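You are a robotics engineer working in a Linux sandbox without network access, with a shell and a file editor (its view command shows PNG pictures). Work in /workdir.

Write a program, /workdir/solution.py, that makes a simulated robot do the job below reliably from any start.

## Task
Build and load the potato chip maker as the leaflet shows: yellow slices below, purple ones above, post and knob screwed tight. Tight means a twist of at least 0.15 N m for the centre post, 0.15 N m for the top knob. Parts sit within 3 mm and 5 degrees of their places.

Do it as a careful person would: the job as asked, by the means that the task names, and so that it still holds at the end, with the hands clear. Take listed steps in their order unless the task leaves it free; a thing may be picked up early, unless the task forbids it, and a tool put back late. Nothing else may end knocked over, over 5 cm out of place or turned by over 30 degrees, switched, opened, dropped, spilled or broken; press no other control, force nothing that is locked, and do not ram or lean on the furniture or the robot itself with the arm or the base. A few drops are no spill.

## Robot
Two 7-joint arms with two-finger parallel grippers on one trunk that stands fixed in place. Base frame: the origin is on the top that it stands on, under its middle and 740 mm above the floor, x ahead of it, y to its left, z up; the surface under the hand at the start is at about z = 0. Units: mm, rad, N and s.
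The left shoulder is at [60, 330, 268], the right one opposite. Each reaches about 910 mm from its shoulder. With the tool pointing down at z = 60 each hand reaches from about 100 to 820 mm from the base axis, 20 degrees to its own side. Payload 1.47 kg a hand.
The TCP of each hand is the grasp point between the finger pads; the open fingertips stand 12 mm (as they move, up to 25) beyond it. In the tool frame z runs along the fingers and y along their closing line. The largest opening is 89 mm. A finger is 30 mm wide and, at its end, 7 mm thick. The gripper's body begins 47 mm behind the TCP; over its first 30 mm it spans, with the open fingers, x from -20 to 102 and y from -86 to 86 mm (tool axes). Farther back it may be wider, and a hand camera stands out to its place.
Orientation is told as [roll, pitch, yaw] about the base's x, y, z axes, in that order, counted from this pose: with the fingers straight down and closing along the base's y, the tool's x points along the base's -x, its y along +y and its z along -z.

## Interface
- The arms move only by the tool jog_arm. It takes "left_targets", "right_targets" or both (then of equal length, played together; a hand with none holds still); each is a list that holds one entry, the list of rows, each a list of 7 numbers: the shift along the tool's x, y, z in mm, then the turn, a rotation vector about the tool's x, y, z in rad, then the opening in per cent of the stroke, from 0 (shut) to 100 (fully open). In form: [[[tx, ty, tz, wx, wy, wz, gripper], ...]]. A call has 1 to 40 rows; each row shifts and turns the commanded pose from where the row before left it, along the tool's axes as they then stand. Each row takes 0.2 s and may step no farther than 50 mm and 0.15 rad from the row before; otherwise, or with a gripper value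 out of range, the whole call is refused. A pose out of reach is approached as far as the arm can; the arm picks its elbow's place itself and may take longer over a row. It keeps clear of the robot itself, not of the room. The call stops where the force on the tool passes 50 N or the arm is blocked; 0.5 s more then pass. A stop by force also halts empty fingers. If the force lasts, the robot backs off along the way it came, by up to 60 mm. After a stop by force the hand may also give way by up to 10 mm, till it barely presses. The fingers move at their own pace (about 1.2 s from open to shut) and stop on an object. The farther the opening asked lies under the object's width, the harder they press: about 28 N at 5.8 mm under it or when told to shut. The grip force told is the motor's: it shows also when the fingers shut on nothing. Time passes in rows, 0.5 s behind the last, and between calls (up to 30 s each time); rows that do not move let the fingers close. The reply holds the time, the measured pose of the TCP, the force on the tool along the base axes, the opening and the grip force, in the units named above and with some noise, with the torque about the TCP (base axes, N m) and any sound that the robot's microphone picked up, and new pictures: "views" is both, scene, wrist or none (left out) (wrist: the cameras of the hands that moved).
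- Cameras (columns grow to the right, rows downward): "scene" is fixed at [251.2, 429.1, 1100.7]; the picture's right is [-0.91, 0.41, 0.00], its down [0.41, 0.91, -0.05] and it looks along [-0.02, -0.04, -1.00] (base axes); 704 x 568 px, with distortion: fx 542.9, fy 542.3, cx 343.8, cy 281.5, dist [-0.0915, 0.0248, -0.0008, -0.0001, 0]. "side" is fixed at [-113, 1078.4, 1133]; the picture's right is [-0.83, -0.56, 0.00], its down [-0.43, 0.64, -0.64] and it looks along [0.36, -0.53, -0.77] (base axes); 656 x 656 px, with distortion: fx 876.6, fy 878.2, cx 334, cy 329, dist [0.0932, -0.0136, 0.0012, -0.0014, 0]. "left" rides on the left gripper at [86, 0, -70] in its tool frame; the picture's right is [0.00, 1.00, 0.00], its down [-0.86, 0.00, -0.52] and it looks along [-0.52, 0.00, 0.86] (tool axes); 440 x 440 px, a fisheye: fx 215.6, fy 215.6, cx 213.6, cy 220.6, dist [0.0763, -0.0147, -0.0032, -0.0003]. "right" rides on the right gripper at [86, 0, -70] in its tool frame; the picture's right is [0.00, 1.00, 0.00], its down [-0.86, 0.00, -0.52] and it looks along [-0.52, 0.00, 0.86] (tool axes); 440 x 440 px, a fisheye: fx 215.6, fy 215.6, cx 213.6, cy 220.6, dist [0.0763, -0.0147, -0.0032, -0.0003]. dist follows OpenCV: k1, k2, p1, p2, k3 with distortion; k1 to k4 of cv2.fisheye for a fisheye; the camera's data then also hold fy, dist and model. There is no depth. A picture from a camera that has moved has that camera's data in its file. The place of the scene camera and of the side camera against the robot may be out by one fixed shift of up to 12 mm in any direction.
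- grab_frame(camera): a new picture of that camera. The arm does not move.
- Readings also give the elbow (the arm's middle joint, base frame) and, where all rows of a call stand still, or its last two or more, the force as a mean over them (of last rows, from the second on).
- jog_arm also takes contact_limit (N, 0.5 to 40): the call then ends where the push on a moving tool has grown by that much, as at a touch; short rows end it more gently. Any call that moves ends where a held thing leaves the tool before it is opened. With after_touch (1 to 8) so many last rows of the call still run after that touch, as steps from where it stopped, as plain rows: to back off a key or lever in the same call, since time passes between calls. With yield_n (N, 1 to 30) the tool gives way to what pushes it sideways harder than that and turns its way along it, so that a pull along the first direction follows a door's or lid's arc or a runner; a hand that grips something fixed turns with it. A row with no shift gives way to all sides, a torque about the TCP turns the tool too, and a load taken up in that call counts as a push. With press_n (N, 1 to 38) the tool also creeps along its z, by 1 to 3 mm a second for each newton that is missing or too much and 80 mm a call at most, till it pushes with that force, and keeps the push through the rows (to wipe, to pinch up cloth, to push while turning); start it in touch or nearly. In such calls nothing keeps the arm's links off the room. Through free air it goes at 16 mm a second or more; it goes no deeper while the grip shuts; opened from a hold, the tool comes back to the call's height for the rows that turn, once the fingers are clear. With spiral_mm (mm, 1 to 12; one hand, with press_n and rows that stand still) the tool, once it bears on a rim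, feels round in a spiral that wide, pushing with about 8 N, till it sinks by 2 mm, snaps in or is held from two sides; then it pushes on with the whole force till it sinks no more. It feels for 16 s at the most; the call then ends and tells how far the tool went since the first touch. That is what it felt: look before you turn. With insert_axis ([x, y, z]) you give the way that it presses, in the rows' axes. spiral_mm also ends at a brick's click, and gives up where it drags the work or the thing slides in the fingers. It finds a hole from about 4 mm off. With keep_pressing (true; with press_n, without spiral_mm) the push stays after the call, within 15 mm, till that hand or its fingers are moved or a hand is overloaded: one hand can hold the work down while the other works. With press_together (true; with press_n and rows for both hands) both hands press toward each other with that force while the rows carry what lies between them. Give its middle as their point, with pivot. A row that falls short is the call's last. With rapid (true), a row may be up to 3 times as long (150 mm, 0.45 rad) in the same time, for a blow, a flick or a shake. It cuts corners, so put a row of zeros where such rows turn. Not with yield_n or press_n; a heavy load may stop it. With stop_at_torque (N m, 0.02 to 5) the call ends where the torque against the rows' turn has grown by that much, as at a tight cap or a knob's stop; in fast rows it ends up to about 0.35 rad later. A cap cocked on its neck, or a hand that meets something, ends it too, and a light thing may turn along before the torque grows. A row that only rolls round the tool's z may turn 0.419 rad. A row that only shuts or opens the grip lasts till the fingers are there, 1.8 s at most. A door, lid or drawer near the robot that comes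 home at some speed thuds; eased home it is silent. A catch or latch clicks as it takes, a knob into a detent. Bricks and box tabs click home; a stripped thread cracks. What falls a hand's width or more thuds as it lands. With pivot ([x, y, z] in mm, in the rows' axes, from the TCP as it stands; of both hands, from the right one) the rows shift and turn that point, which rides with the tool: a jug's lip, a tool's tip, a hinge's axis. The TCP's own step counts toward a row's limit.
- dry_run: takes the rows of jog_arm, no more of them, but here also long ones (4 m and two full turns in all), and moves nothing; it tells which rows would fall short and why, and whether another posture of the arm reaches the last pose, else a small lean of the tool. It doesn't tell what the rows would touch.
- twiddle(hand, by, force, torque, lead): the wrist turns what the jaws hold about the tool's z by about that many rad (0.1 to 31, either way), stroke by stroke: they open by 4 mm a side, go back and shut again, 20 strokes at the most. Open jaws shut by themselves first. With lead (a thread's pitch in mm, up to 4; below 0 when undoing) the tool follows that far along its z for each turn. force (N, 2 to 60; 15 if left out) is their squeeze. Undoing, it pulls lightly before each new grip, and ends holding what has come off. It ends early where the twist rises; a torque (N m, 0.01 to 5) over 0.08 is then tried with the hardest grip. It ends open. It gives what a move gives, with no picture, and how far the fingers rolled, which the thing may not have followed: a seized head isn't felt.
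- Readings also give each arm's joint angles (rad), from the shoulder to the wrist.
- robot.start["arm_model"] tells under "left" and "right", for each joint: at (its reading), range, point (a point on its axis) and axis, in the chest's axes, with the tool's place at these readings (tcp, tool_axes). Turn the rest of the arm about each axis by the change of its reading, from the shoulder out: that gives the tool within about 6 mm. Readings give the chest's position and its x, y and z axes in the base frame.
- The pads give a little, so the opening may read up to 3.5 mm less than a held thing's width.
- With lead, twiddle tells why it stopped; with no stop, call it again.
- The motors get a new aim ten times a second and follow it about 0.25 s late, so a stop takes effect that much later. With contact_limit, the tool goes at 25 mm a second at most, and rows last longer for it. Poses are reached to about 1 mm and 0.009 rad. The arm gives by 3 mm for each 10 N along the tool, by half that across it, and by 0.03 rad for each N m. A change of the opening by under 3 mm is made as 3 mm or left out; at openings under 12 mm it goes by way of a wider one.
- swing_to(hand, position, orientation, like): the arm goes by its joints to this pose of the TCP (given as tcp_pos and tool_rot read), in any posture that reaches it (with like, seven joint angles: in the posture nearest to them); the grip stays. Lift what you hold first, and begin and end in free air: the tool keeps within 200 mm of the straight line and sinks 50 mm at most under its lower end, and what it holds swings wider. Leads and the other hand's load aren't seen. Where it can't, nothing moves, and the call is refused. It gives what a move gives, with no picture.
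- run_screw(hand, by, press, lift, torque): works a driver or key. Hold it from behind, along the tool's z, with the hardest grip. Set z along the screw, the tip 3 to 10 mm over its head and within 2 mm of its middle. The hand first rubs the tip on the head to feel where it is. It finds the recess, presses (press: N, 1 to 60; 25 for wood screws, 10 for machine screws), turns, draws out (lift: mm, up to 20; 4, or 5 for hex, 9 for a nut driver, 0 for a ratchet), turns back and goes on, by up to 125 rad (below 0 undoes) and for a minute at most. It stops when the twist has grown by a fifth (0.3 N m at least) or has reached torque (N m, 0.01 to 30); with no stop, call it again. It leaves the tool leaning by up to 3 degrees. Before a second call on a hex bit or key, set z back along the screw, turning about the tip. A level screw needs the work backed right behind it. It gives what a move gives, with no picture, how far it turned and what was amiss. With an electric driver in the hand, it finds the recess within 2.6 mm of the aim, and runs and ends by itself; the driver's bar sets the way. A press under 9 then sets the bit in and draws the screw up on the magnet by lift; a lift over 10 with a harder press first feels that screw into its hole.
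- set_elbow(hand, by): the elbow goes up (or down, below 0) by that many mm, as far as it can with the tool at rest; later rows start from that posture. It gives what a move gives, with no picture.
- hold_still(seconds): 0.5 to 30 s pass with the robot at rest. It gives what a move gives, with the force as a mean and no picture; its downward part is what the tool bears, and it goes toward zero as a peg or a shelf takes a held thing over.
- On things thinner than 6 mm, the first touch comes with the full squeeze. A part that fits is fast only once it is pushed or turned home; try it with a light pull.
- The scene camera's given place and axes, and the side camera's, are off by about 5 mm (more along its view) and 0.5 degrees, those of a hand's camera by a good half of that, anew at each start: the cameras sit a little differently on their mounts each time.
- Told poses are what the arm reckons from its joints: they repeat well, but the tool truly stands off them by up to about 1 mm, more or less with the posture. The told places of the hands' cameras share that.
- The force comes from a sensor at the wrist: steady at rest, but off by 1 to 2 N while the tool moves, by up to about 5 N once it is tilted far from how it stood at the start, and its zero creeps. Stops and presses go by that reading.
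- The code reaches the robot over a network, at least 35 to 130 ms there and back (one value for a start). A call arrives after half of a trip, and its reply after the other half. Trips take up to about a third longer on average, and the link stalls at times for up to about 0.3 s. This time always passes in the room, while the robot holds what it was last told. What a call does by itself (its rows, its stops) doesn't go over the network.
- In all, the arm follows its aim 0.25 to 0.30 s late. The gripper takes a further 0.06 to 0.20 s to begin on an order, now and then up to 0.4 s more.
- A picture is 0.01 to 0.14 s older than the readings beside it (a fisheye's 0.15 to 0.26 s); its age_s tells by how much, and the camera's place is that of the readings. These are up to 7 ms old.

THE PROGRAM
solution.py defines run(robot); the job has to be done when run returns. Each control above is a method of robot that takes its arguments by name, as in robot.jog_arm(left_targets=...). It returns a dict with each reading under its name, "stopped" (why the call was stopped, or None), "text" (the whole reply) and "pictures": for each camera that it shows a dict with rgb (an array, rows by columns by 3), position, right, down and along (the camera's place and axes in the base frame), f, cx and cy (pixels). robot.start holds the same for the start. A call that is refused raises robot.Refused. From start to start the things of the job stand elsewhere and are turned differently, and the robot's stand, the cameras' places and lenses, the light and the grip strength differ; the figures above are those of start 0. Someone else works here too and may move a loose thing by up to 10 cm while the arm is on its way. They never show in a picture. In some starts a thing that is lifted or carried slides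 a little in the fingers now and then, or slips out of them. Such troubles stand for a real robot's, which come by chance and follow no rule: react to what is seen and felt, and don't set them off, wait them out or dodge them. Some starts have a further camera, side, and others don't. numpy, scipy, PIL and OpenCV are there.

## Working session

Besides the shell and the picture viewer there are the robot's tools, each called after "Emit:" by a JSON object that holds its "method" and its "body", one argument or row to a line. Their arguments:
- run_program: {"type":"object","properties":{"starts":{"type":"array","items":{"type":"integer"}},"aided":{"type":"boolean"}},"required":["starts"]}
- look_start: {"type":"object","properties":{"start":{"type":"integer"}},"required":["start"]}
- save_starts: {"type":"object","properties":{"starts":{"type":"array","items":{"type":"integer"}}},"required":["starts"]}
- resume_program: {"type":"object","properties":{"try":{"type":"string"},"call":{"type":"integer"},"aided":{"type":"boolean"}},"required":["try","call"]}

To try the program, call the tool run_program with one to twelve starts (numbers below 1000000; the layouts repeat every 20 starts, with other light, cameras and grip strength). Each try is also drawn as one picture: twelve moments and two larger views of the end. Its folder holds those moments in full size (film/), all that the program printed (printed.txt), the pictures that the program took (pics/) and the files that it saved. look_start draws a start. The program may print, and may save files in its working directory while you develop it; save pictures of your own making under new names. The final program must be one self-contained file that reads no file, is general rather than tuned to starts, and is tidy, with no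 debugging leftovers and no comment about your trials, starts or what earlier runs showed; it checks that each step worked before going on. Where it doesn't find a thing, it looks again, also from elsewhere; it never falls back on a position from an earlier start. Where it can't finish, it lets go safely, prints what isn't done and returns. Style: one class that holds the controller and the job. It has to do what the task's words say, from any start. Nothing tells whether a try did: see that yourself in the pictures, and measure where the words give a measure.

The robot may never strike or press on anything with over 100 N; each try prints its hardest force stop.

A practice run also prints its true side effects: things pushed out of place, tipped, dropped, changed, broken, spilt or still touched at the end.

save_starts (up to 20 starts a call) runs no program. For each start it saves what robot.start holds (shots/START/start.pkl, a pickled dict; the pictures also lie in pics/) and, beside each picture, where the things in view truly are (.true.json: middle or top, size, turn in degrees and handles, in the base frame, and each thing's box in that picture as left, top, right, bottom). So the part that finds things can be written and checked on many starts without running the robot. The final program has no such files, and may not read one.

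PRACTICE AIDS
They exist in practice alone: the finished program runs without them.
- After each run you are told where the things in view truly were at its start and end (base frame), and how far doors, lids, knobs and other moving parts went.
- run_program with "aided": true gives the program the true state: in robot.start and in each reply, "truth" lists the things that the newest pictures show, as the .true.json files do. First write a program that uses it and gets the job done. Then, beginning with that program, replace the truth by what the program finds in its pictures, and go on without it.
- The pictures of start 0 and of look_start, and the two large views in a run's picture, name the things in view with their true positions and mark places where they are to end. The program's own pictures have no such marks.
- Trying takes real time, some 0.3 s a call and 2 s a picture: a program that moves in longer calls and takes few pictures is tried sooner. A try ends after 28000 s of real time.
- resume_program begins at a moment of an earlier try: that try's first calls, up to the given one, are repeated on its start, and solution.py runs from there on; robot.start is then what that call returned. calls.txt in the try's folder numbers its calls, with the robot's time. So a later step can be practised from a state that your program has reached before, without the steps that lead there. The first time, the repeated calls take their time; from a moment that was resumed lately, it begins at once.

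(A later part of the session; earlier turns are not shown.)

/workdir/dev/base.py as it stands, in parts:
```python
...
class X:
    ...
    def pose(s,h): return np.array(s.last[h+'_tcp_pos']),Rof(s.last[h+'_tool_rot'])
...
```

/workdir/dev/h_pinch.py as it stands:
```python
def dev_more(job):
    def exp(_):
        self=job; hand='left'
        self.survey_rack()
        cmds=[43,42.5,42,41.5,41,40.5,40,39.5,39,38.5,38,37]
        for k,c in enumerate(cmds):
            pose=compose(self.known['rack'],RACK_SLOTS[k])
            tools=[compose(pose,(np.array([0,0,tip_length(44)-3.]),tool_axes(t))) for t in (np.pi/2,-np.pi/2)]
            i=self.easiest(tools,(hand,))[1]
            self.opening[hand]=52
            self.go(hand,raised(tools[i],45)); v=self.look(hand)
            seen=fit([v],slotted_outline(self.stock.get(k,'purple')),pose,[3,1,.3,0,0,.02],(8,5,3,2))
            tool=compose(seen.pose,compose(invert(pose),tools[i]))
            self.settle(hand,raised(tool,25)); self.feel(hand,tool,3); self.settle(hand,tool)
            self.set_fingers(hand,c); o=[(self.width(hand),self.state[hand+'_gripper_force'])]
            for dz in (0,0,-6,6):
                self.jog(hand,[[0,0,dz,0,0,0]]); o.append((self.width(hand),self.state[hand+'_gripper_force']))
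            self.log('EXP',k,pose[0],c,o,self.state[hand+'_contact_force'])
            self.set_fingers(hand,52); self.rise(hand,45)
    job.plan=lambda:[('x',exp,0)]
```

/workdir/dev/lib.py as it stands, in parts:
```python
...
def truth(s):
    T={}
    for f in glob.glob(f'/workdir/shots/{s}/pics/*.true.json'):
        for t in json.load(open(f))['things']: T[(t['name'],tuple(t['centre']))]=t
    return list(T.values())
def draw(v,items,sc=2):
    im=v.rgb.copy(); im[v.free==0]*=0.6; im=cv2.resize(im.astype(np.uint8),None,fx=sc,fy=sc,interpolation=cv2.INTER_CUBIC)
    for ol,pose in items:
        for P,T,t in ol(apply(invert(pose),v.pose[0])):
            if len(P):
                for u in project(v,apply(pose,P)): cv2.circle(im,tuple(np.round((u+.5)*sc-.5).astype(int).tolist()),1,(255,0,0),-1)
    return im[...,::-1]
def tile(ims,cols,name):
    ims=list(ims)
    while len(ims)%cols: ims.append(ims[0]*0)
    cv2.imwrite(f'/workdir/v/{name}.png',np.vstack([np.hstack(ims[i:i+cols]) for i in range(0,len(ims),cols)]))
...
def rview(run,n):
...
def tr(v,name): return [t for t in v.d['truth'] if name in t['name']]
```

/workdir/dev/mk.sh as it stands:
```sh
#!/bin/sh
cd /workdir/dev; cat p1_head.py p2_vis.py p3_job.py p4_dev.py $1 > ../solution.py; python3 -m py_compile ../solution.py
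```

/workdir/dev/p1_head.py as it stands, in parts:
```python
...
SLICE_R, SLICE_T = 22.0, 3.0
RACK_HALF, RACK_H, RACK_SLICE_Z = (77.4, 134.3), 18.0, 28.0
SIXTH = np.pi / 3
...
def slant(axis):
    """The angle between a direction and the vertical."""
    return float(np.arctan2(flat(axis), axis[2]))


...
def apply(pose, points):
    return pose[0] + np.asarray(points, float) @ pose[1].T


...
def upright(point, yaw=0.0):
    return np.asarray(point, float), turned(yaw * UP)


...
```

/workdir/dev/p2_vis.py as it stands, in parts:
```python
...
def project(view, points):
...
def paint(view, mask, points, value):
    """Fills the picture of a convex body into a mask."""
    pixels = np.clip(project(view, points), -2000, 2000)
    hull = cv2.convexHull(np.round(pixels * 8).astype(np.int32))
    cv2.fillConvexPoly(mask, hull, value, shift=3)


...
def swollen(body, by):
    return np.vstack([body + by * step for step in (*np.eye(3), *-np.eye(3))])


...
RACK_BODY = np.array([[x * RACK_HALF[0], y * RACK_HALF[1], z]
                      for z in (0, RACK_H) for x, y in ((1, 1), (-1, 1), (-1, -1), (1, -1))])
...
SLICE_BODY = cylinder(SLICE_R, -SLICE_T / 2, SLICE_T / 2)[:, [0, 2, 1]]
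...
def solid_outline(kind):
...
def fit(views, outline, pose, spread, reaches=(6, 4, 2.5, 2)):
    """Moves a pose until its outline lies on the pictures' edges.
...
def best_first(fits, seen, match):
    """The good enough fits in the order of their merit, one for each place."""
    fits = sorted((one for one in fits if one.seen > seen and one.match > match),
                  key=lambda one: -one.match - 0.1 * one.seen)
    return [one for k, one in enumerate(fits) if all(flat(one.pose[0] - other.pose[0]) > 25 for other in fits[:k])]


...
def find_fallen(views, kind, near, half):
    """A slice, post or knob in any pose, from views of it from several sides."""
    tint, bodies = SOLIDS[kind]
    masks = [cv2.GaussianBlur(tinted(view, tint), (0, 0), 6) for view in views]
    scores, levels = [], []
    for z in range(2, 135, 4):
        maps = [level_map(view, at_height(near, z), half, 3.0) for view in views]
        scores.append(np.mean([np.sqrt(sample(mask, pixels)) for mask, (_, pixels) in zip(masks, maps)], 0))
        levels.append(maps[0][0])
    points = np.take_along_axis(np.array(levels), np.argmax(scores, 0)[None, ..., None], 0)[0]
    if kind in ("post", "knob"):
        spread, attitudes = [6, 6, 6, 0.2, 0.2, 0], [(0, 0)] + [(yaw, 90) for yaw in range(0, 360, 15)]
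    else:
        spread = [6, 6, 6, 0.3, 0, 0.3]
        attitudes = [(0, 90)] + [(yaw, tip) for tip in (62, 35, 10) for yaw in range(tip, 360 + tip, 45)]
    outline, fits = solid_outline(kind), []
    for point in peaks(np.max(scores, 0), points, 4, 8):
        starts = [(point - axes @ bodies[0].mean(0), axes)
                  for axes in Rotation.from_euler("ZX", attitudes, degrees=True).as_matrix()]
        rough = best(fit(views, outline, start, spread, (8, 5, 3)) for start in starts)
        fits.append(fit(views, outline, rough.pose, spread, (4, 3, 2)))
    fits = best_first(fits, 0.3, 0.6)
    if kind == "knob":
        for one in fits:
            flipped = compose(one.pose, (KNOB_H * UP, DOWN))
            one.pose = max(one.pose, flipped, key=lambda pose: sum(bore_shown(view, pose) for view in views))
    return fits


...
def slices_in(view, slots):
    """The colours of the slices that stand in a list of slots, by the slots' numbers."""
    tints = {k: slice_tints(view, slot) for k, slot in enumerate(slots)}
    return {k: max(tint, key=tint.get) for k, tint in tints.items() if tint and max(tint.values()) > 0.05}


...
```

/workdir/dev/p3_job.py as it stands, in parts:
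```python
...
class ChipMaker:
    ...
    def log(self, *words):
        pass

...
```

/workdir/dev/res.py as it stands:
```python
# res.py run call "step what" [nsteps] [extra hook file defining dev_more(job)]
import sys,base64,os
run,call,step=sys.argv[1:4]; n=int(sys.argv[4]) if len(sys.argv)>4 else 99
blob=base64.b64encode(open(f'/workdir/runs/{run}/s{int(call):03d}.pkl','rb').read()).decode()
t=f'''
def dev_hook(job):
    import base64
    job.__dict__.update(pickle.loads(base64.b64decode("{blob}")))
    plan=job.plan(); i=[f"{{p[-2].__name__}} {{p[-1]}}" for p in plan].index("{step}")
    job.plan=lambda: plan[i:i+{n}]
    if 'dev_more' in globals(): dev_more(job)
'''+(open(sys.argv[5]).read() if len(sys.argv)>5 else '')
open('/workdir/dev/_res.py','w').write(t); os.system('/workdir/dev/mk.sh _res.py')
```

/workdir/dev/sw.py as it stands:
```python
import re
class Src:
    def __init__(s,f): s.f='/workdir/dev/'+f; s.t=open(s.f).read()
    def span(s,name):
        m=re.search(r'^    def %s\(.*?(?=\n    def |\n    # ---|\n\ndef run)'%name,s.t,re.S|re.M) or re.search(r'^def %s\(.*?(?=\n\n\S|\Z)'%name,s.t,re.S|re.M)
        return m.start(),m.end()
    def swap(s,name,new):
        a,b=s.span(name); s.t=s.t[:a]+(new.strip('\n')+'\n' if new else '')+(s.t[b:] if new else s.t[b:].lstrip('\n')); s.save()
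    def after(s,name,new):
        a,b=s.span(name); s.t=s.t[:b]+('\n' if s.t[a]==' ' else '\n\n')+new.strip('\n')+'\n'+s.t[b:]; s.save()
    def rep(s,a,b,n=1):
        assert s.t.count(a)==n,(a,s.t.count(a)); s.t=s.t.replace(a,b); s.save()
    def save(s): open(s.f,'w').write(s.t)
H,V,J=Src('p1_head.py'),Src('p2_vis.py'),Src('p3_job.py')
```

Emit:
{"method": "resume_program", "body": {
  "try": "019_start53",
  "call": 25,
  "aided": true
}}

```text
start 53: the program ran to its end; ended at 576 s after 481 calls; force stops 0; side effects: none; picture: runs/020_start53/film.png
truly, at the start (base frame, mm): drip dish middle [332.0, 117.0, 21.0], turned -17.0 degrees; slotted ring middle [226.0, -305.0, 13.0], turned -91.0 degrees; yellow potato slice middle [230.0, 372.0, 28.0], turned -75.0 degrees; yellow potato slice middle [273.0, 384.0, 28.0], turned -75.0 degrees; yellow potato slice middle [315.0, 395.0, 28.0], turned -75.0 degrees; yellow potato slice middle [358.0, 406.0, 28.0], turned -75.0 degrees; yellow potato slice middle [400.0, 418.0, 28.0], turned -75.0 degrees; yellow potato slice middle [443.0, 429.0, 28.0], turned -75.0 degrees; slotted ring middle [378.0, -218.0, 13.0], turned -91.0 degrees; purple potato slice middle [210.0, 450.0, 28.0], turned -75.0 degrees; purple potato slice middle [252.0, 461.0, 28.0], turned -75.0 degrees; purple potato slice middle [295.0, 472.0, 28.0], turned -75.0 degrees; purple potato slice middle [337.0, 484.0, 28.0], turned -75.0 degrees; purple potato slice middle [380.0, 495.0, 28.0], turned -75.0 degrees; purple potato slice middle [422.0, 506.0, 28.0], turned -75.0 degrees; centre post middle [390.0, -348.0, 49.0], turned 89.0 degrees
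truly, at the end (base frame, mm): drip dish middle [332.0, 117.0, 21.0], turned -17.0 degrees; slotted ring middle [226.0, -305.0, 13.0], turned -91.0 degrees; yellow potato slice middle [230.0, 374.0, 28.0], turned -75.0 degrees; yellow potato slice middle [272.0, 385.0, 28.0], turned -75.0 degrees; yellow potato slice middle [314.0, 395.0, 28.0], turned -76.0 degrees; yellow potato slice middle [358.0, 408.0, 28.0], turned -75.0 degrees; yellow potato slice middle [400.0, 419.0, 28.0], turned -75.0 degrees; yellow potato slice middle [443.0, 431.0, 28.0], turned -75.0 degrees; slotted ring middle [333.0, 116.0, 19.0], turned -67.0 degrees; purple potato slice middle [209.0, 451.0, 28.0], turned -75.0 degrees; purple potato slice middle [252.0, 462.0, 28.0], turned -75.0 degrees; purple potato slice middle [294.0, 474.0, 28.0], turned -75.0 degrees; purple potato slice middle [337.0, 485.0, 28.0], turned -75.0 degrees; purple potato slice middle [379.0, 497.0, 28.0], turned -75.0 degrees; purple potato slice middle [422.0, 508.0, 28.0], turned -75.0 degrees; centre post middle [390.0, -348.0, 49.0], turned 89.0 degrees
Not done: x. Last trouble: the place is out of reach.
```

```bash
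cd /workdir && grep -E "EXP|SETB|heard|Error" runs/020_*/log.txt | cut -c1-250
```

```text
[19 64.1] EXP 0 [445.18 426.11  28.68] 43 [(43.2, 0.3), (43.2, 0.0), (43.2, 0.7), (43.2, 0.2), (43.2, 0.4)] [-0.2, 0.1, 0.7]
[35 82.0] EXP 1 [402.56 415.19  28.68] 42.5 [(42.9, 1.1), (42.9, 1.0), (42.9, 0.6), (42.9, 0.3), (42.9, 1.3)] [-0.1, -0.1, 0.3]
[52 100.2] EXP 2 [359.93 404.26  28.68] 42 [(42.4, 1.0), (42.4, 1.4), (42.4, 1.1), (42.4, 1.0), (42.4, 1.3)] [0.6, -0.2, -0.2]
[65 114.8] EXP 3 [317.31 393.33  28.68] 41.5 [(42.1, 2.3), (42.1, 1.7), (42.1, 1.7), (42.1, 1.8), (42.1, 1.6)] [-0.2, -0.1, -0.3]
[67 117.4] SETBACK the place is out of reach
[85 137.8] EXP 0 [444.93 426.52  28.45] 43 [(43.2, 0.7), (43.2, 0.8), (43.2, 0.1), (43.2, 0.6), (43.2, 0.4)] [-0.2, 0.2, 0.4]
[101 155.4] EXP 1 [402.37 415.37  28.45] 42.5 [(42.9, 0.2), (42.9, 0.6), (42.9, 1.3), (42.9, 1.2), (42.9, 1.1)] [-0.3, -0.2, 0.1]
[117 172.6] EXP 2 [359.8  404.21  28.45] 42 [(42.4, 1.7), (42.4, 1.7), (42.4, 1.7), (42.4, 1.2), (42.4, 1.4)] [0.3, 0.3, 0.1]
[135 191.5] EXP 3 [317.24 393.06  28.45] 41.5 [(42.1, 1.9), (42.1, 1.9), (42.1, 1.6), (42.1, 1.8), (42.1, 1.6)] [0.3, 0.2, -0.3]
[137 193.9] SETBACK the place is out of reach
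[156 213.9] EXP 0 [445.05 426.39  28.63] 43 [(43.2, 1.3), (43.5, 0.9), (43.2, 0.9), (43.2, 1.4), (43.5, 1.1)] [0.1, -0.1, 0.1]
[171 230.4] EXP 1 [402.43 415.47  28.63] 42.5 [(42.9, 1.2), (42.9, 0.1), (42.9, 1.4), (42.9, 0.5), (42.9, 1.0)] [0.0, 0.1, -0.1]
[186 247.1] EXP 2 [359.8  404.56  28.63] 42 [(42.4, 1.0), (42.4, 0.5), (42.4, 1.3), (42.4, 1.5), (42.4, 1.4)] [-0.4, 0.2, 0.1]
[199 262.4] EXP 3 [317.18 393.64  28.63] 41.5 [(42.1, 2.1), (42.1, 1.8), (42.1, 1.8), (42.1, 1.8), (42.1, 1.6)] [0.0, 0.4, 0.1]
[201 265.2] SETBACK the place is out of reach
[222 286.7] EXP 0 [445.01 427.01  28.65] 43 [(43.5, 0.8), (43.2, 1.0), (43.5, 0.3), (43.2, 0.1), (43.2, 0.3)] [0.0, 0.2, 0.5]
[237 303.0] EXP 1 [402.41 416.01  28.65] 42.5 [(42.9, 0.8), (42.9, 0.6), (42.9, 0.8), (42.9, 0.4), (42.9, 0.8)] [0.0, 0.5, 0.0]
[252 319.3] EXP 2 [359.8  405.01  28.65] 42 [(42.4, 1.8), (42.4, 1.2), (42.4, 1.5), (42.4, 1.5), (42.4, 1.5)] [-0.1, 0.1, -0.1]
[265 334.1] EXP 3 [317.2  394.02  28.65] 41.5 [(42.1, 2.0), (42.1, 1.9), (42.1, 2.0), (42.1, 2.1), (42.1, 1.7)] [0.4, 0.4, 0.6]
[267 337.0] SETBACK the place is out of reach
[285 357.4] EXP 0 [444.97 428.42  28.44] 43 [(43.2, 1.2), (43.2, 0.4), (43.2, 0.5), (43.2, 0.5), (43.2, 0.6)] [-0.1, 0.0, 0.1]
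[298 371.9] EXP 1 [402.44 417.16  28.44] 42.5 [(42.9, 0.7), (42.9, 0.6), (42.9, 1.4), (42.9, 0.5), (42.9, 1.3)] [0.2, -0.1, 0.6]
[314 388.9] EXP 2 [359.9  405.9   28.44] 42 [(42.4, 0.9), (42.4, 1.4), (42.4, 1.0), (42.4, 1.4), (42.4, 1.8)] [0.1, 0.2, 0.6]
[328 404.5] EXP 3 [317.37 394.63  28.44] 41.5 [(42.1, 2.4), (42.1, 2.2), (42.1, 2.0), (42.1, 2.0), (42.1, 1.4)] [0.2, 0.2, 0.1]
[330 407.4] SETBACK the place is out of reach
[348 428.0] EXP 0 [444.66 427.23  28.65] 43 [(43.5, 0.9), (43.5, 0.9), (43.5, 0.9), (43.2, 0.6), (43.2, 0.7)] [0.1, 0.0, 0.3]
[367 447.9] EXP 1 [402.04 416.28  28.65] 42.5 [(42.9, 0.7), (42.9, 0.7), (42.9, 1.5), (42.9, 0.7), (42.9, 1.2)] [-0.2, 0.2, -0.2]
[380 462.6] EXP 2 [359.42 405.33  28.65] 42 [(42.4, 1.2), (42.4, 1.2), (42.4, 1.4), (42.4, 1.5), (42.4, 1.1)] [0.0, 0.0, 0.4]
[393 477.4] EXP 3 [316.81 394.38  28.65] 41.5 [(42.1, 1.9), (42.1, 1.2), (42.1, 2.0), (42.1, 2.0), (42.1, 1.6)] [0.5, 0.3, 0.1]
[395 480.2] SETBACK the place is out of reach
[412 498.5] EXP 0 [444.71 431.6   28.83] 43 [(43.2, 1.1), (43.2, 1.4), (43.2, 0.7), (43.2, 0.7), (43.2, 0.7)] [0.1, 0.2, 0.6]
[429 516.5] EXP 1 [402.34 419.72  28.83] 42.5 [(42.9, 0.9), (42.9, 0.5), (42.9, 0.9), (42.9, 0.9), (42.9, 1.3)] [-0.1, 0.3, 1.1]
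[444 532.9] EXP 2 [359.98 407.85  28.83] 42 [(42.4, 0.9), (42.4, 1.2), (42.4, 1.5), (42.4, 0.9), (42.4, 1.0)] [-0.1, 0.0, -0.2]
[461 551.0] EXP 3 [317.61 395.97  28.83] 41.5 [(42.1, 1.6), (42.1, 1.7), (42.1, 2.1), (42.1, 1.8), (42.1, 1.4)] [0.2, 0.1, 0.1]
[475 566.6] EXP 4 [275.24 384.1   28.83] 41 [(42.1, 1.9), (42.1, 2.4), (42.1, 2.1), (42.1, 2.3), (42.1, 1.9)] [-0.5, 0.3, 0.4]
[477 569.3] SETBACK the place is out of reach
```

```bash
cd /workdir/dev && sed -i 's/cmds=\[.*/cmds={0:40.5,1:40,2:39.5,3:39,6:38.5,7:38,8:37.3,9:36.5}/; s/enumerate(cmds)/cmds.items()/; s/job.plan=lambda:\[(.x.,exp,0)\]/job.plan=lambda:exp(0) or []/' h_pinch.py && python3 res.py 019_start53 25 "load 0" 1 h_pinch.py
```

```text
(no output)
```

Emit:
{"method": "resume_program", "body": {
  "try": "019_start53",
  "call": 25,
  "aided": true
}}

```text
start 53: the program ran to its end; ended at 195 s after 133 calls; force stops 0; side effects: none; picture: runs/021_start53/film.png
truly, at the start (base frame, mm): drip dish middle [332.0, 117.0, 21.0], turned -17.0 degrees; slotted ring middle [226.0, -305.0, 13.0], turned -91.0 degrees; yellow potato slice middle [230.0, 372.0, 28.0], turned -75.0 degrees; yellow potato slice middle [273.0, 384.0, 28.0], turned -75.0 degrees; yellow potato slice middle [315.0, 395.0, 28.0], turned -75.0 degrees; yellow potato slice middle [358.0, 406.0, 28.0], turned -75.0 degrees; yellow potato slice middle [400.0, 418.0, 28.0], turned -75.0 degrees; yellow potato slice middle [443.0, 429.0, 28.0], turned -75.0 degrees; slotted ring middle [378.0, -218.0, 13.0], turned -91.0 degrees; purple potato slice middle [210.0, 450.0, 28.0], turned -75.0 degrees; purple potato slice middle [252.0, 461.0, 28.0], turned -75.0 degrees; purple potato slice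 middle [295.0, 472.0, 28.0], turned -75.0 degrees; purple potato slice middle [337.0, 484.0, 28.0], turned -75.0 degrees; purple potato slice middle [380.0, 495.0, 28.0], turned -75.0 degrees; purple potato slice middle [422.0, 506.0, 28.0], turned -75.0 degrees; centre post middle [390.0, -348.0, 49.0], turned 89.0 degrees
truly, at the end (base frame, mm): drip dish middle [332.0, 117.0, 21.0], turned -17.0 degrees; slotted ring middle [226.0, -305.0, 13.0], turned -91.0 degrees; yellow potato slice middle [230.0, 373.0, 28.0], turned -75.0 degrees; yellow potato slice middle [273.0, 384.0, 28.0], turned -75.0 degrees; yellow potato slice middle [315.0, 395.0, 28.0], turned -75.0 degrees; yellow potato slice middle [358.0, 407.0, 28.0], turned -75.0 degrees; yellow potato slice middle [401.0, 418.0, 28.0], turned -75.0 degrees; yellow potato slice middle [442.0, 429.0, 28.0], turned -75.0 degrees; slotted ring middle [333.0, 116.0, 19.0], turned -67.0 degrees; purple potato slice middle [210.0, 450.0, 28.0], turned -75.0 degrees; purple potato slice middle [252.0, 462.0, 28.0], turned -75.0 degrees; purple potato slice middle [295.0, 473.0, 28.0], turned -75.0 degrees; purple potato slice middle [337.0, 484.0, 28.0], turned -75.0 degrees; purple potato slice middle [379.0, 495.0, 28.0], turned -75.0 degrees; purple potato slice middle [423.0, 507.0, 28.0], turned -75.0 degrees; centre post middle [390.0, -348.0, 49.0], turned 89.0 degrees
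```

```bash
cd /workdir && grep -E "EXP|SETB|heard|Error" runs/021_*/log.txt | cut -c1-250
```

```text
[15 60.6] EXP 0 [444.69 426.79  28.72] 40.5 [(42.1, 2.3), (42.1, 2.4), (42.1, 2.0), (42.1, 2.1), (42.1, 2.0)] [-0.5, -0.1, 0.8]
[32 79.2] EXP 1 [402.05 415.91  28.72] 40 [(41.6, 3.0), (41.6, 3.0), (41.6, 3.1), (41.6, 3.2), (41.6, 3.3)] [-1.1, 0.1, 2.2]
[49 97.6] EXP 2 [359.42 405.03  28.72] 39.5 [(41.3, 4.3), (41.3, 4.3), (41.3, 4.4), (41.3, 4.1), (41.3, 4.0)] [0.0, 0.0, 0.0]
[65 114.6] EXP 3 [316.79 394.15  28.72] 39 [(41.3, 3.9), (41.3, 4.4), (41.3, 3.9), (41.3, 4.5), (41.3, 5.0)] [0.1, 0.0, 0.7]
[79 132.6] EXP 6 [424.9  504.31  28.72] 38.5 [(41.3, 4.3), (41.3, 4.2), (41.3, 4.7), (41.3, 4.8), (41.3, 5.0)] [-0.3, 0.3, 0.5]
[93 148.2] EXP 7 [382.27 493.43  28.72] 38 [(40.8, 6.4), (40.8, 6.6), (40.8, 6.2), (40.8, 6.3), (40.8, 6.5)] [-0.3, 0.0, -0.2]
[111 167.2] EXP 8 [339.63 482.55  28.72] 37.3 [(40.8, 6.6), (40.8, 7.1), (40.8, 6.9), (40.8, 7.1), (40.8, 6.7)] [-0.4, 0.3, 1.1]
[128 185.3] EXP 9 [297.   471.66  28.72] 36.5 [(40.0, 8.0), (40.0, 7.6), (40.0, 7.7), (40.0, 7.9), (40.0, 7.2)] [-0.7, -0.2, 2.4]
```

```bash
cd /workdir/dev && ls ../shots | tr '\n' ' '; python3 - <<'E'
from lib import *
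ims=[]
for s in range(20):
    f=glob.glob(f'/workdir/shots/{s}/pics/*scene.png')[0]
    im=cv2.resize(cv2.imread(f),(400,320)); cv2.putText(im,str(s),(5,25),0,0.9,(0,0,255),2); ims.append(im)
tile(ims,5,'a')
E
```

```text
0 1 10 11 12 13 14 15 16 17 18 19 2 3 4 5 6 7 8 9 
```

View /workdir/v/a.png

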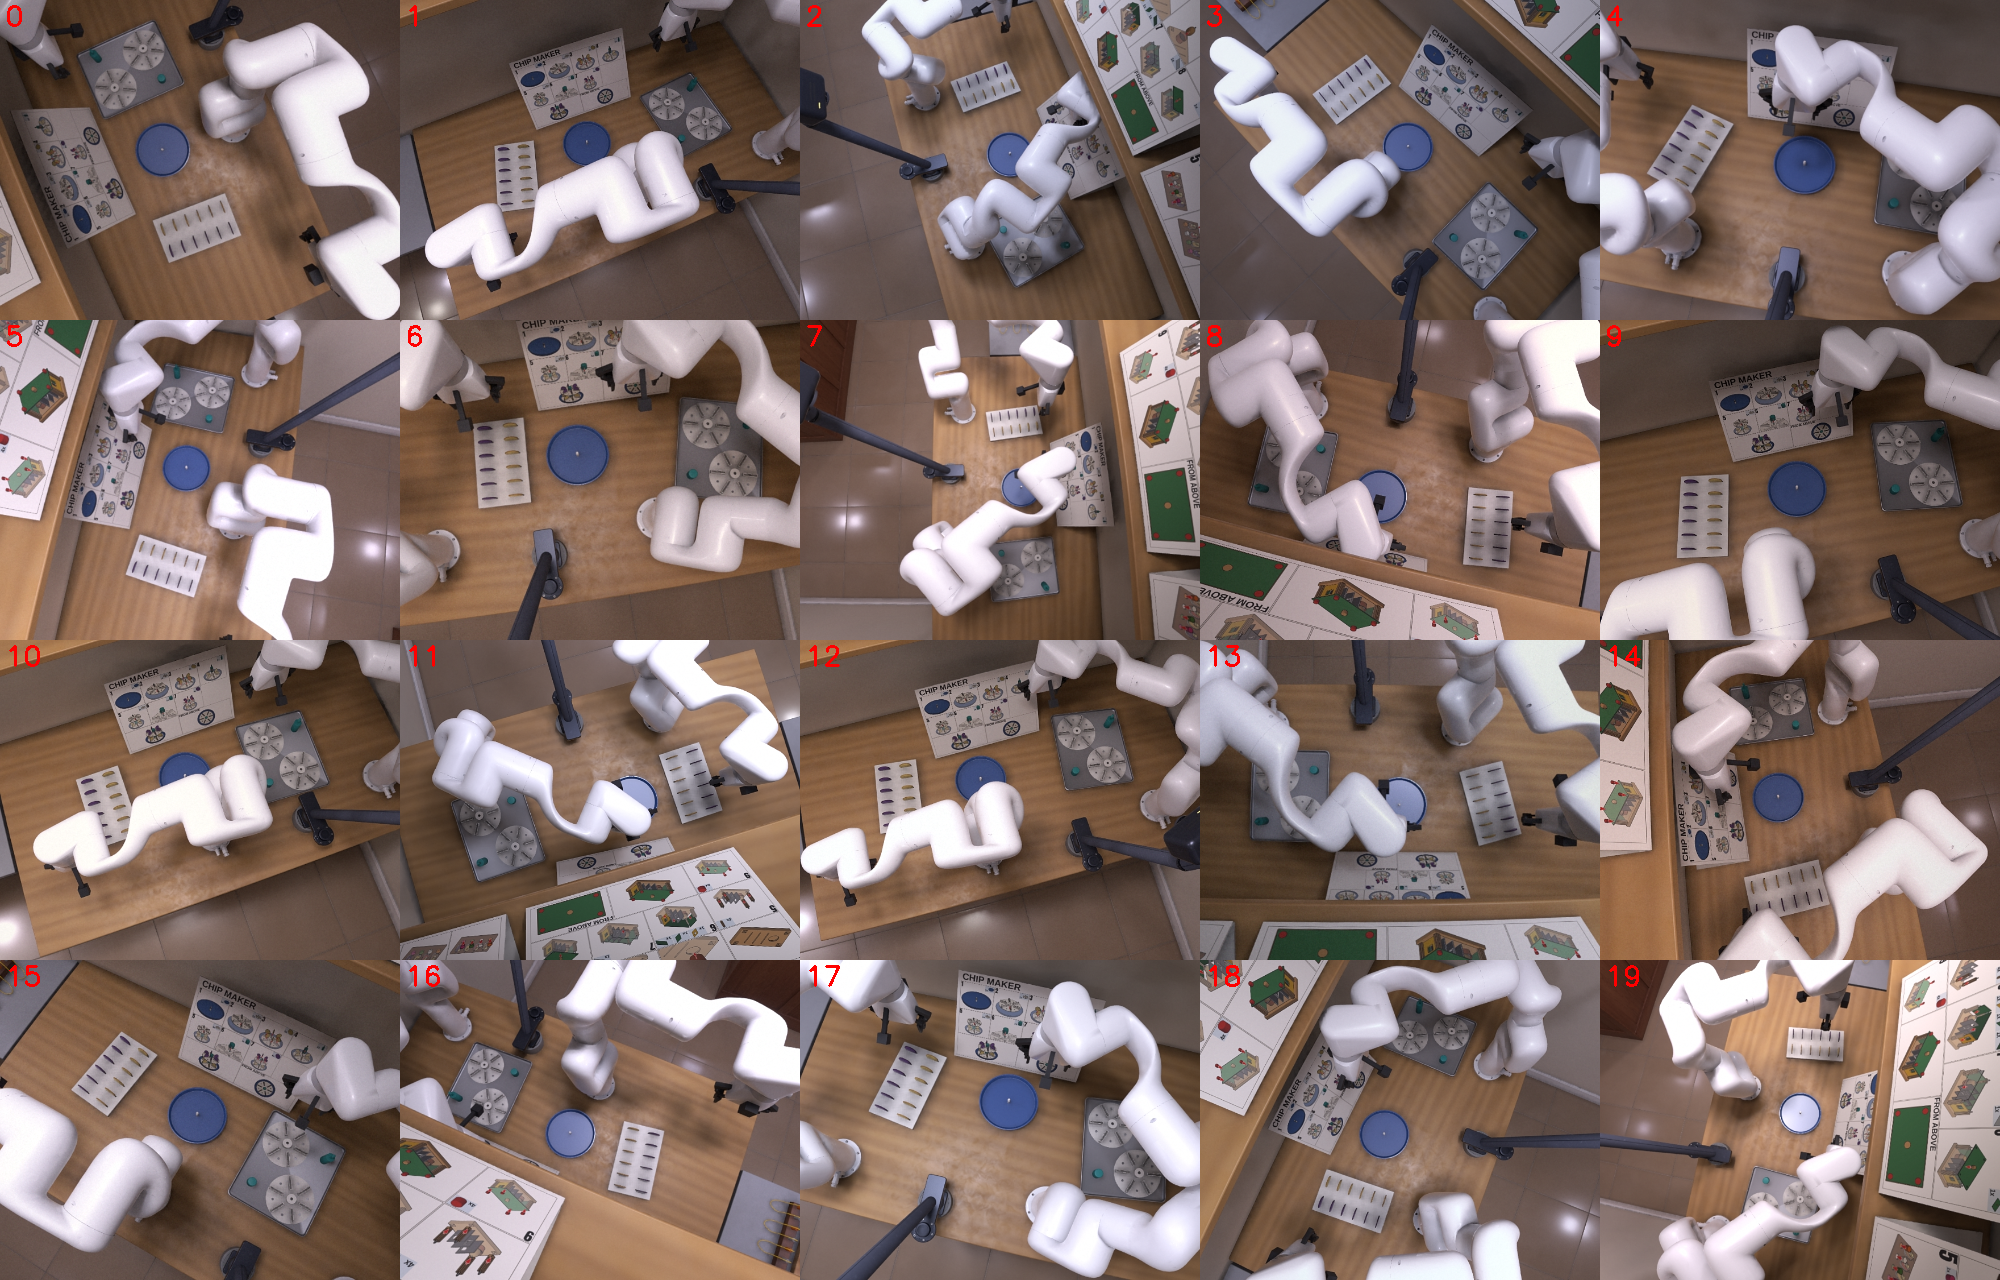

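```bash
cd /workdir/dev && cat > t1.py <<'E'
from lib import *
import re, lib
data=[]
for run in sorted(glob.glob('/workdir/runs/019_*')):
    L=open(run+'/log.txt').read(); run=run.split('/')[-1]
    T=[t for t in truth(int(run[9:])%20) if 'slice' in t['name']]
    if len(T)<12: print(run,len(T))
    for n,x,y,z,yaw in re.findall(r'\[(\d+) [\d.]+\] confirm rack \[ *(\S+) +(\S+) +(\S+) *\] (\S+)',L)[:16]:
        data.append((run,rview(run,int(n)),upright([float(x),float(y),0],np.radians(float(yaw)))))
print(len(data))
hi=np.array([d[1].pose[0][2]>250 for d in data])
for H in (18,):
  for hx in (75,76,77,78):
    for hy in (133,134,135,136):
        lib.RACK_BODY[:]=np.array([[x*hx,y*hy,z] for z in (0,H) for x,y in ((1,1),(-1,1),(-1,-1),(1,-1))])
        f=[fit([v],rack_outline,p,[4,4,1,0,0,.03],(8,5,3,2)) for _,v,p in data]
        m=np.array([o.match for o in f]); z=np.array([o.pose[0][2] for o in f])
        print(H,hx,hy,m[hi].mean().round(2),m[~hi].mean().round(2),z[hi].mean().round(2),z[~hi].mean().round(2))
E
python3 t1.py
```

```text
90
18 75 133 0.59 0.73 1.71 2.56
18 75 134 0.55 0.72 0.71 1.99
18 75 135 0.46 0.71 0.09 1.56
18 75 136 0.45 0.69 -0.44 1.15
18 76 133 0.54 0.79 2.24 2.31
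18 76 134 0.5 0.78 1.44 1.89
18 76 135 0.45 0.77 0.74 1.46
18 76 136 0.38 0.75 0.5 1.1
18 77 133 0.58 0.82 3.01 1.73
18 77 134 0.59 0.81 2.15 1.37
18 77 135 0.56 0.81 1.42 1.06
18 77 136 0.51 0.8 1.2 0.7
18 78 133 1.0 0.87 2.94 1.27
18 78 134 0.89 0.85 2.09 0.81
18 78 135 0.79 0.83 1.58 0.39
18 78 136 0.75 0.83 1.66 0.06
```

```bash
cd /workdir/dev && sed -i 's/for H in (18,)/for H in (18,19,20,21)/; s/for hx in (75,76,77,78)/for hx in (78,79)/; s/for hy in (133,134,135,136)/for hy in (131,132,133)/' t1.py && python3 t1.py
```

```text
90
18 78 131 0.88 0.81 3.92 2.02
18 78 132 1.0 0.86 3.86 1.75
18 78 133 1.0 0.87 2.94 1.27
18 79 131 0.85 0.77 1.28 1.32
18 79 132 0.86 0.8 1.62 1.13
18 79 133 1.0 0.86 1.66 0.76
19 78 131 0.91 0.82 3.33 1.41
19 78 132 1.0 0.86 3.15 1.01
19 78 133 1.0 0.87 2.26 0.49
19 79 131 0.85 0.79 0.64 0.77
19 79 132 0.88 0.8 0.98 0.45
19 79 133 1.0 0.85 0.91 -0.01
20 78 131 0.95 0.82 2.66 0.72
20 78 132 1.0 0.85 2.39 0.23
20 78 133 1.0 0.86 1.57 -0.31
20 79 131 0.85 0.78 0.05 0.15
20 79 132 0.93 0.8 0.39 -0.26
20 79 133 1.0 0.84 0.14 -0.79
21 78 131 0.98 0.82 1.99 -0.01
21 78 132 1.0 0.84 1.6 -0.56
21 78 133 0.99 0.84 0.88 -1.09
21 79 131 0.85 0.77 -0.44 -0.5
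21 79 132 0.97 0.79 -0.17 -0.97
21 79 133 1.0 0.82 -0.63 -1.52
```

```bash
cd /workdir/dev && python3 - <<'E'
from sw import *
H.rep('RACK_HALF, RACK_H, RACK_SLICE_Z = (77.4, 134.3), 18.0, 28.0','RACK_HALF, RACK_H, RACK_SLICE_Z = (78.7, 133.0), 18.5, 28.0')
V.rep('if tint and max(tint.values()) > 0.05}','if tint and max(tint.values()) > 0.03}')
V.rep('''        fits.append(fit(views, outline, rough.pose, spread, (4, 3, 2)))
    fits = best_first(fits, 0.3, 0.6)
''','''        fits.append(fit(views, outline, rough.pose, spread, (4, 3, 2)))
        singles = [fit([view], outline, fits[-1].pose, [1.5, 1.5, 1.5, 0, 0, 0], (3, 2)) for view in views]
        fits[-1].match = np.average([one.match for one in singles], weights=[one.seen + 1e-6 for one in singles])
    fits = best_first(fits, 0.3, 0.6)
''')
E
cat > t2.py <<'E'
from lib import *
import re,sys,lib
run=sys.argv[1]; L=open(f'/workdir/runs/{run}/log.txt').read()
ns=[int(f[-7:-4]) for f in sorted(glob.glob(f'/workdir/runs/{run}/c*.pkl'))]
lib.best_first=lambda f,s,m: sorted(f,key=lambda o:-o.match)
for n,kind,x,y in re.findall(r'\[(\d+) [\d.]+\] stray (\w+) \[ *(\S+) +(\S+)',L)[:int(sys.argv[2])]:
    n=int(n); vs=[rview(run,m) for m in ns if n-4<=m<=n]
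    T={tuple(t['centre']):t for v in vs for t in tr(v,'slice')}
    for v in vs:
        for t in T.values():
            if min(abs(t['centre'][2]-z) for z in (28,35,111))<1.5: paint(v,v.free,swollen(apply(upright(t['centre'],np.radians(t['yaw'])),SLICE_BODY),2),0)
    t0=time.time(); fs=find_fallen(vs,kind,np.array([float(x),float(y),0]),190)
    print(n,x,y,len(vs),round(time.time()-t0,1),[(o.pose[0].round(0).tolist(),round(np.degrees(slant(o.pose[1][:,1]))),round(o.seen,2),round(float(o.match),2)) for o in fs])
E
python3 t2.py 019_start56 10
```

```text
499 345.1 513.1 3 0.9 [([329.0, 570.0, 34.0], 89, 1.0, 0.74), ([330.0, 568.0, 38.0], 91, 1.0, 0.72), ([322.0, 568.0, 19.0], 52, 1.0, 0.45), ([343.0, 550.0, 83.0], 56, 1.0, 0.29)]
523 330.1 567.7 3 0.9 [([328.0, 566.0, 39.0], 85, 1.0, 0.58), ([333.0, 578.0, 43.0], 83, 1.0, 0.33), ([340.0, 559.0, 8.0], 88, 1.0, 0.33), ([317.0, 583.0, 141.0], 58, 0.96, 0.28)]
529 300. 600. 3 0.9 [([330.0, 565.0, 40.0], 89, 1.0, 0.6), ([331.0, 566.0, 39.0], 88, 1.0, 0.56), ([321.0, 582.0, 67.0], 45, 1.0, 0.27), ([287.0, 598.0, 139.0], 64, 0.97, 0.24)]
535 300. 400. 3 0.8 [([330.0, 570.0, 38.0], 94, 1.0, 0.62), ([330.0, 570.0, 38.0], 86, 1.0, 0.62), ([331.0, 559.0, 50.0], 84, 1.0, 0.49), ([457.0, 237.0, 63.0], 35, 0.67, 0.45)]
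620 286.01 306.91 3 0.9 [([466.0, 210.0, 61.0], 85, 0.93, 0.43), ([464.0, 237.0, 72.0], 82, 0.94, 0.36), ([438.0, 236.0, 98.0], 80, 1.0, 0.29), ([448.0, 248.0, 95.0], 82, 0.94, 0.25)]
626 300. 400. 3 0.8 [([475.0, 223.0, 55.0], 79, 0.31, 0.54), ([331.0, 573.0, 40.0], 91, 0.96, 0.51), ([331.0, 566.0, 39.0], 90, 1.0, 0.46), ([331.0, 566.0, 39.0], 89, 1.0, 0.46)]
632 300. 200. 3 0.9 [([471.0, 233.0, 51.0], 86, 0.85, 0.39), ([501.0, 219.0, 10.0], 86, 1.0, 0.36), ([478.0, 204.0, 59.0], 75, 1.0, 0.31), ([454.0, 210.0, 97.0], 36, 0.89, 0.26)]
638 300. 600. 3 0.9 [([329.0, 567.0, 45.0], 85, 1.0, 0.6), ([329.0, 566.0, 42.0], 94, 1.0, 0.57), ([323.0, 589.0, 73.0], 49, 1.0, 0.24), ([299.0, 608.0, 134.0], 61, 1.0, 0.11)]
644 300. 0. 3 0.7 [([443.0, 175.0, 90.0], 85, 0.68, 0.47), ([458.0, 189.0, 83.0], 81, 0.65, 0.44), ([458.0, 189.0, 84.0], 81, 0.65, 0.44), ([96.0, -11.0, 113.0], 57, 0.51, 0.41)]
650 300. 800. 3 0.9 [([323.0, 598.0, 60.0], 56, 0.88, 0.32), ([273.0, 677.0, 134.0], 7, 1.0, 0.23), ([307.0, 638.0, 90.0], 96, 0.97, 0.19), ([309.0, 662.0, 112.0], 11, 0.77, 0.18)]
```

```bash
cd /workdir/dev && cat >> lib.py <<'E'
def crop(v,point,items,r=35,sc=7):
    u=project(v,point); im=draw(v,items,sc); im=cv2.copyMakeBorder(im,*[r*sc+2000]*4,0); x,y=np.clip((u*sc).astype(int),-2000,5000)+2000
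    return im[y:y+2*r*sc,x:x+2*r*sc]
E
python3 - <<'E'
from lib import *
ims=[]
for ns in ((495,497,499),(519,521,523)):
    vs=[rview('019_start56',m) for m in ns]
    t=[t for t in tr(vs[0],'purple') if 35<t['centre'][2]<45][0]; print(t)
    f=fit(vs,solid_outline('purple'),upright(t['centre'],np.radians(t['yaw'])),[6,6,6,.3,0,.3]); print(f)
    ims+=[crop(v,f.pose[0],[(solid_outline('purple'),f.pose)]) for v in vs]
tile(ims,3,'a')
E
```

```text
{'name': 'purple potato slice', 'centre': [329.0, 567.0, 40.0], 'size': [44.0, 3.0, 44.0], 'yaw': -108.0, 'tilt': 8, 'foot_top_z': [15.0, 65.0]}
namespace(pose=(array([329.77, 567.77,  38.43]), array([[-0.29,  0.96,  0.03],
       [-0.96, -0.29, -0.01],
       [-0.  , -0.03,  1.  ]])), seen=1.0, match=0.6847826086956522)
{'name': 'purple potato slice', 'centre': [329.0, 568.0, 40.0], 'size': [44.0, 3.0, 44.0], 'yaw': -108.0, 'tilt': 8, 'foot_top_z': [15.0, 65.0]}
namespace(pose=(array([328.15, 566.45,  38.42]), array([[-0.34,  0.93,  0.09],
       [-0.94, -0.34, -0.03],
       [ 0.  , -0.1 ,  1.  ]])), seen=1.0, match=0.5572519083969466)
```

View /workdir/v/a.png

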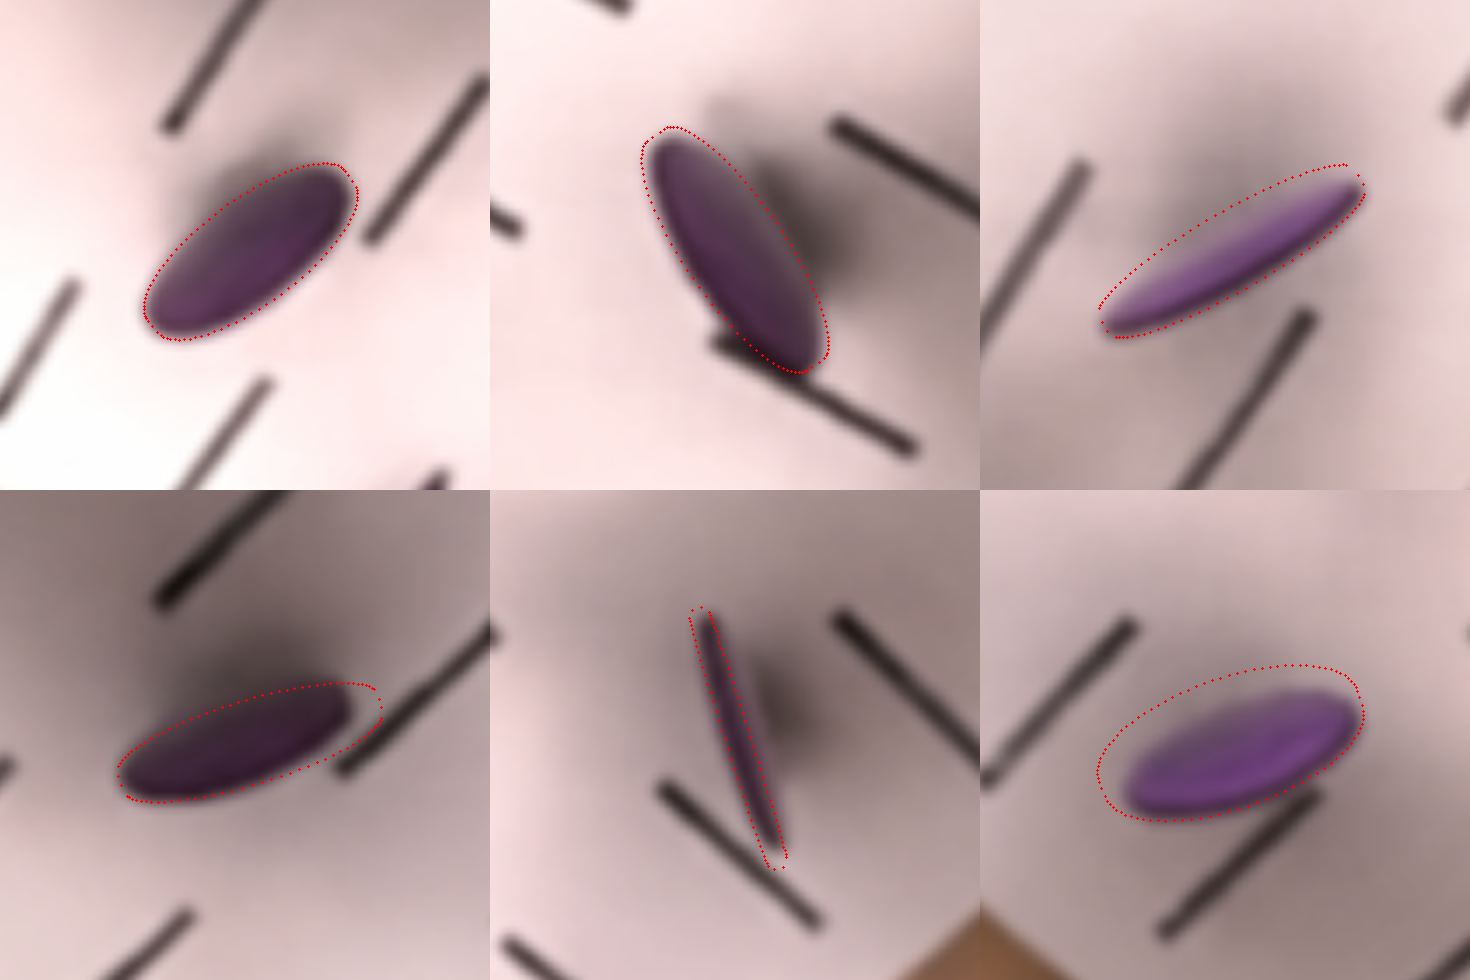

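```bash
cd /workdir/dev && cat > ../solution.py <<'E'
def run(robot):
    def j(c,dz=0,n=1):
        d=robot.jog_arm(left_targets=[[[0,0,dz,0,0,0,c/0.888]]*n]); return d['left_width'],d['left_gripper_force'],d['left_contact_force'][2]
    for c in (43.5,43,42.5,42,41.5,41,40.5,40):
        print(c,j(c,0,2),j(c),j(c)); j(50,0,2)
E
```

```text
(no output)
```

Emit:
{"method": "resume_program", "body": {
  "try": "019_start56",
  "call": 508,
  "aided": true
}}

```text
start 56: the program ran to its end; ended at 823 s after 32 calls; force stops 0; side effects: ch slice13 broken; picture: runs/022_start56/film.png
truly, at the start (base frame, mm): drip dish middle [286.0, 307.0, 21.0], turned -11.0 degrees; slotted ring middle [167.0, -130.0, 13.0], turned -88.0 degrees; yellow potato slice middle [179.0, 522.0, 28.0], turned -81.0 degrees; yellow potato slice middle [222.0, 529.0, 28.0], turned -81.0 degrees; yellow potato slice middle [266.0, 536.0, 28.0], turned -81.0 degrees; yellow potato slice middle [309.0, 543.0, 28.0], turned -81.0 degrees; yellow potato slice middle [353.0, 550.0, 28.0], turned -81.0 degrees; yellow potato slice middle [396.0, 557.0, 28.0], turned -81.0 degrees; slotted ring middle [315.0, -36.0, 13.0], turned -88.0 degrees; purple potato slice middle [166.0, 601.0, 28.0], turned -81.0 degrees; purple potato slice middle [210.0, 608.0, 28.0], turned -81.0 degrees; purple potato slice middle [253.0, 615.0, 28.0], turned -81.0 degrees; purple potato slice middle [297.0, 622.0, 28.0], turned -81.0 degrees; purple potato slice middle [340.0, 629.0, 28.0], turned -81.0 degrees; purple potato slice middle [383.0, 636.0, 28.0], turned -81.0 degrees; centre post middle [334.0, -165.0, 49.0], turned 92.0 degrees
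truly, at the end (base frame, mm): drip dish middle [285.0, 308.0, 21.0], turned -10.0 degrees; slotted ring middle [286.0, 307.0, 19.0], turned -95.0 degrees; yellow potato slice middle [333.0, 329.0, 35.0], turned -155.0 degrees; yellow potato slice middle [327.0, 278.0, 35.0], turned 145.0 degrees; yellow potato slice middle [290.0, 358.0, 35.0], turned -95.0 degrees; yellow potato slice middle [282.0, 257.0, 35.0], turned 84.0 degrees; yellow potato slice middle [247.0, 336.0, 35.0], turned 145.0 degrees; yellow potato slice middle [242.0, 287.0, 35.0], turned -155.0 degrees; slotted ring middle [285.0, 307.0, 95.0], turned -28.0 degrees; purple potato slice middle [166.0, 601.0, 28.0], turned -81.0 degrees; purple potato slice middle [210.0, 608.0, 28.0], turned -81.0 degrees; purple potato slice middle [253.0, 615.0, 28.0], turned -81.0 degrees; purple potato slice middle [330.0, 568.0, 40.0], turned -108.0 degrees; purple potato slice middle [283.0, 358.0, 111.0], turned -88.0 degrees; purple potato slice middle [244.0, 281.0, 111.0], turned -148.0 degrees; centre post middle [285.0, 308.0, 72.0], turned 142.0 degrees
43.5 (44.1, 0.1, -0.4) (44.1, 0.1, -0.3) (44.1, 0.1, -0.3)
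43 (43.1, 0.6, -0.3) (43.1, 0.6, -0.2) (43.1, 0.9, -0.2)
42.5 (42.8, 0.6, -0.1) (42.8, 1.1, -0.1) (42.8, 0.9, -0.1)
42 (41.6, 2.6, 0.8) (41.6, 2.4, 0.8) (41.6, 3.1, 0.9)
41.5 (42.0, 1.4, 0.7) (42.0, 1.3, 0.7) (42.0, 1.9, 0.8)
41 (42.0, 2.1, 0.3) (42.0, 1.9, 0.4) (42.0, 1.8, 0.3)
40.5 (40.9, 12.5, 3.6) (40.9, 0.1, 0.0) (41.2, 0.1, 0.0)
40 (40.1, 0.0, 0.0) (40.1, 0.1, 0.0) (40.1, 0.0, 0.0)
```

```bash
cd /workdir/dev && cat > ../solution.py <<'E'
def run(robot):
    def j(c,dz=0,n=1):
        d=robot.jog_arm(left_targets=[[[0,0,dz,0,0,0,c/0.888]]*n]); return d['left_width'],d['left_gripper_force'],d['left_contact_force'][2],d['stopped']
    print(j(50,-3))
    for c in (42,41,40.5,40,39.5,39,38,37):
        print(c,j(c,0,2),j(c),j(c)); j(50,0,2)
E
```

```text
(no output)
```

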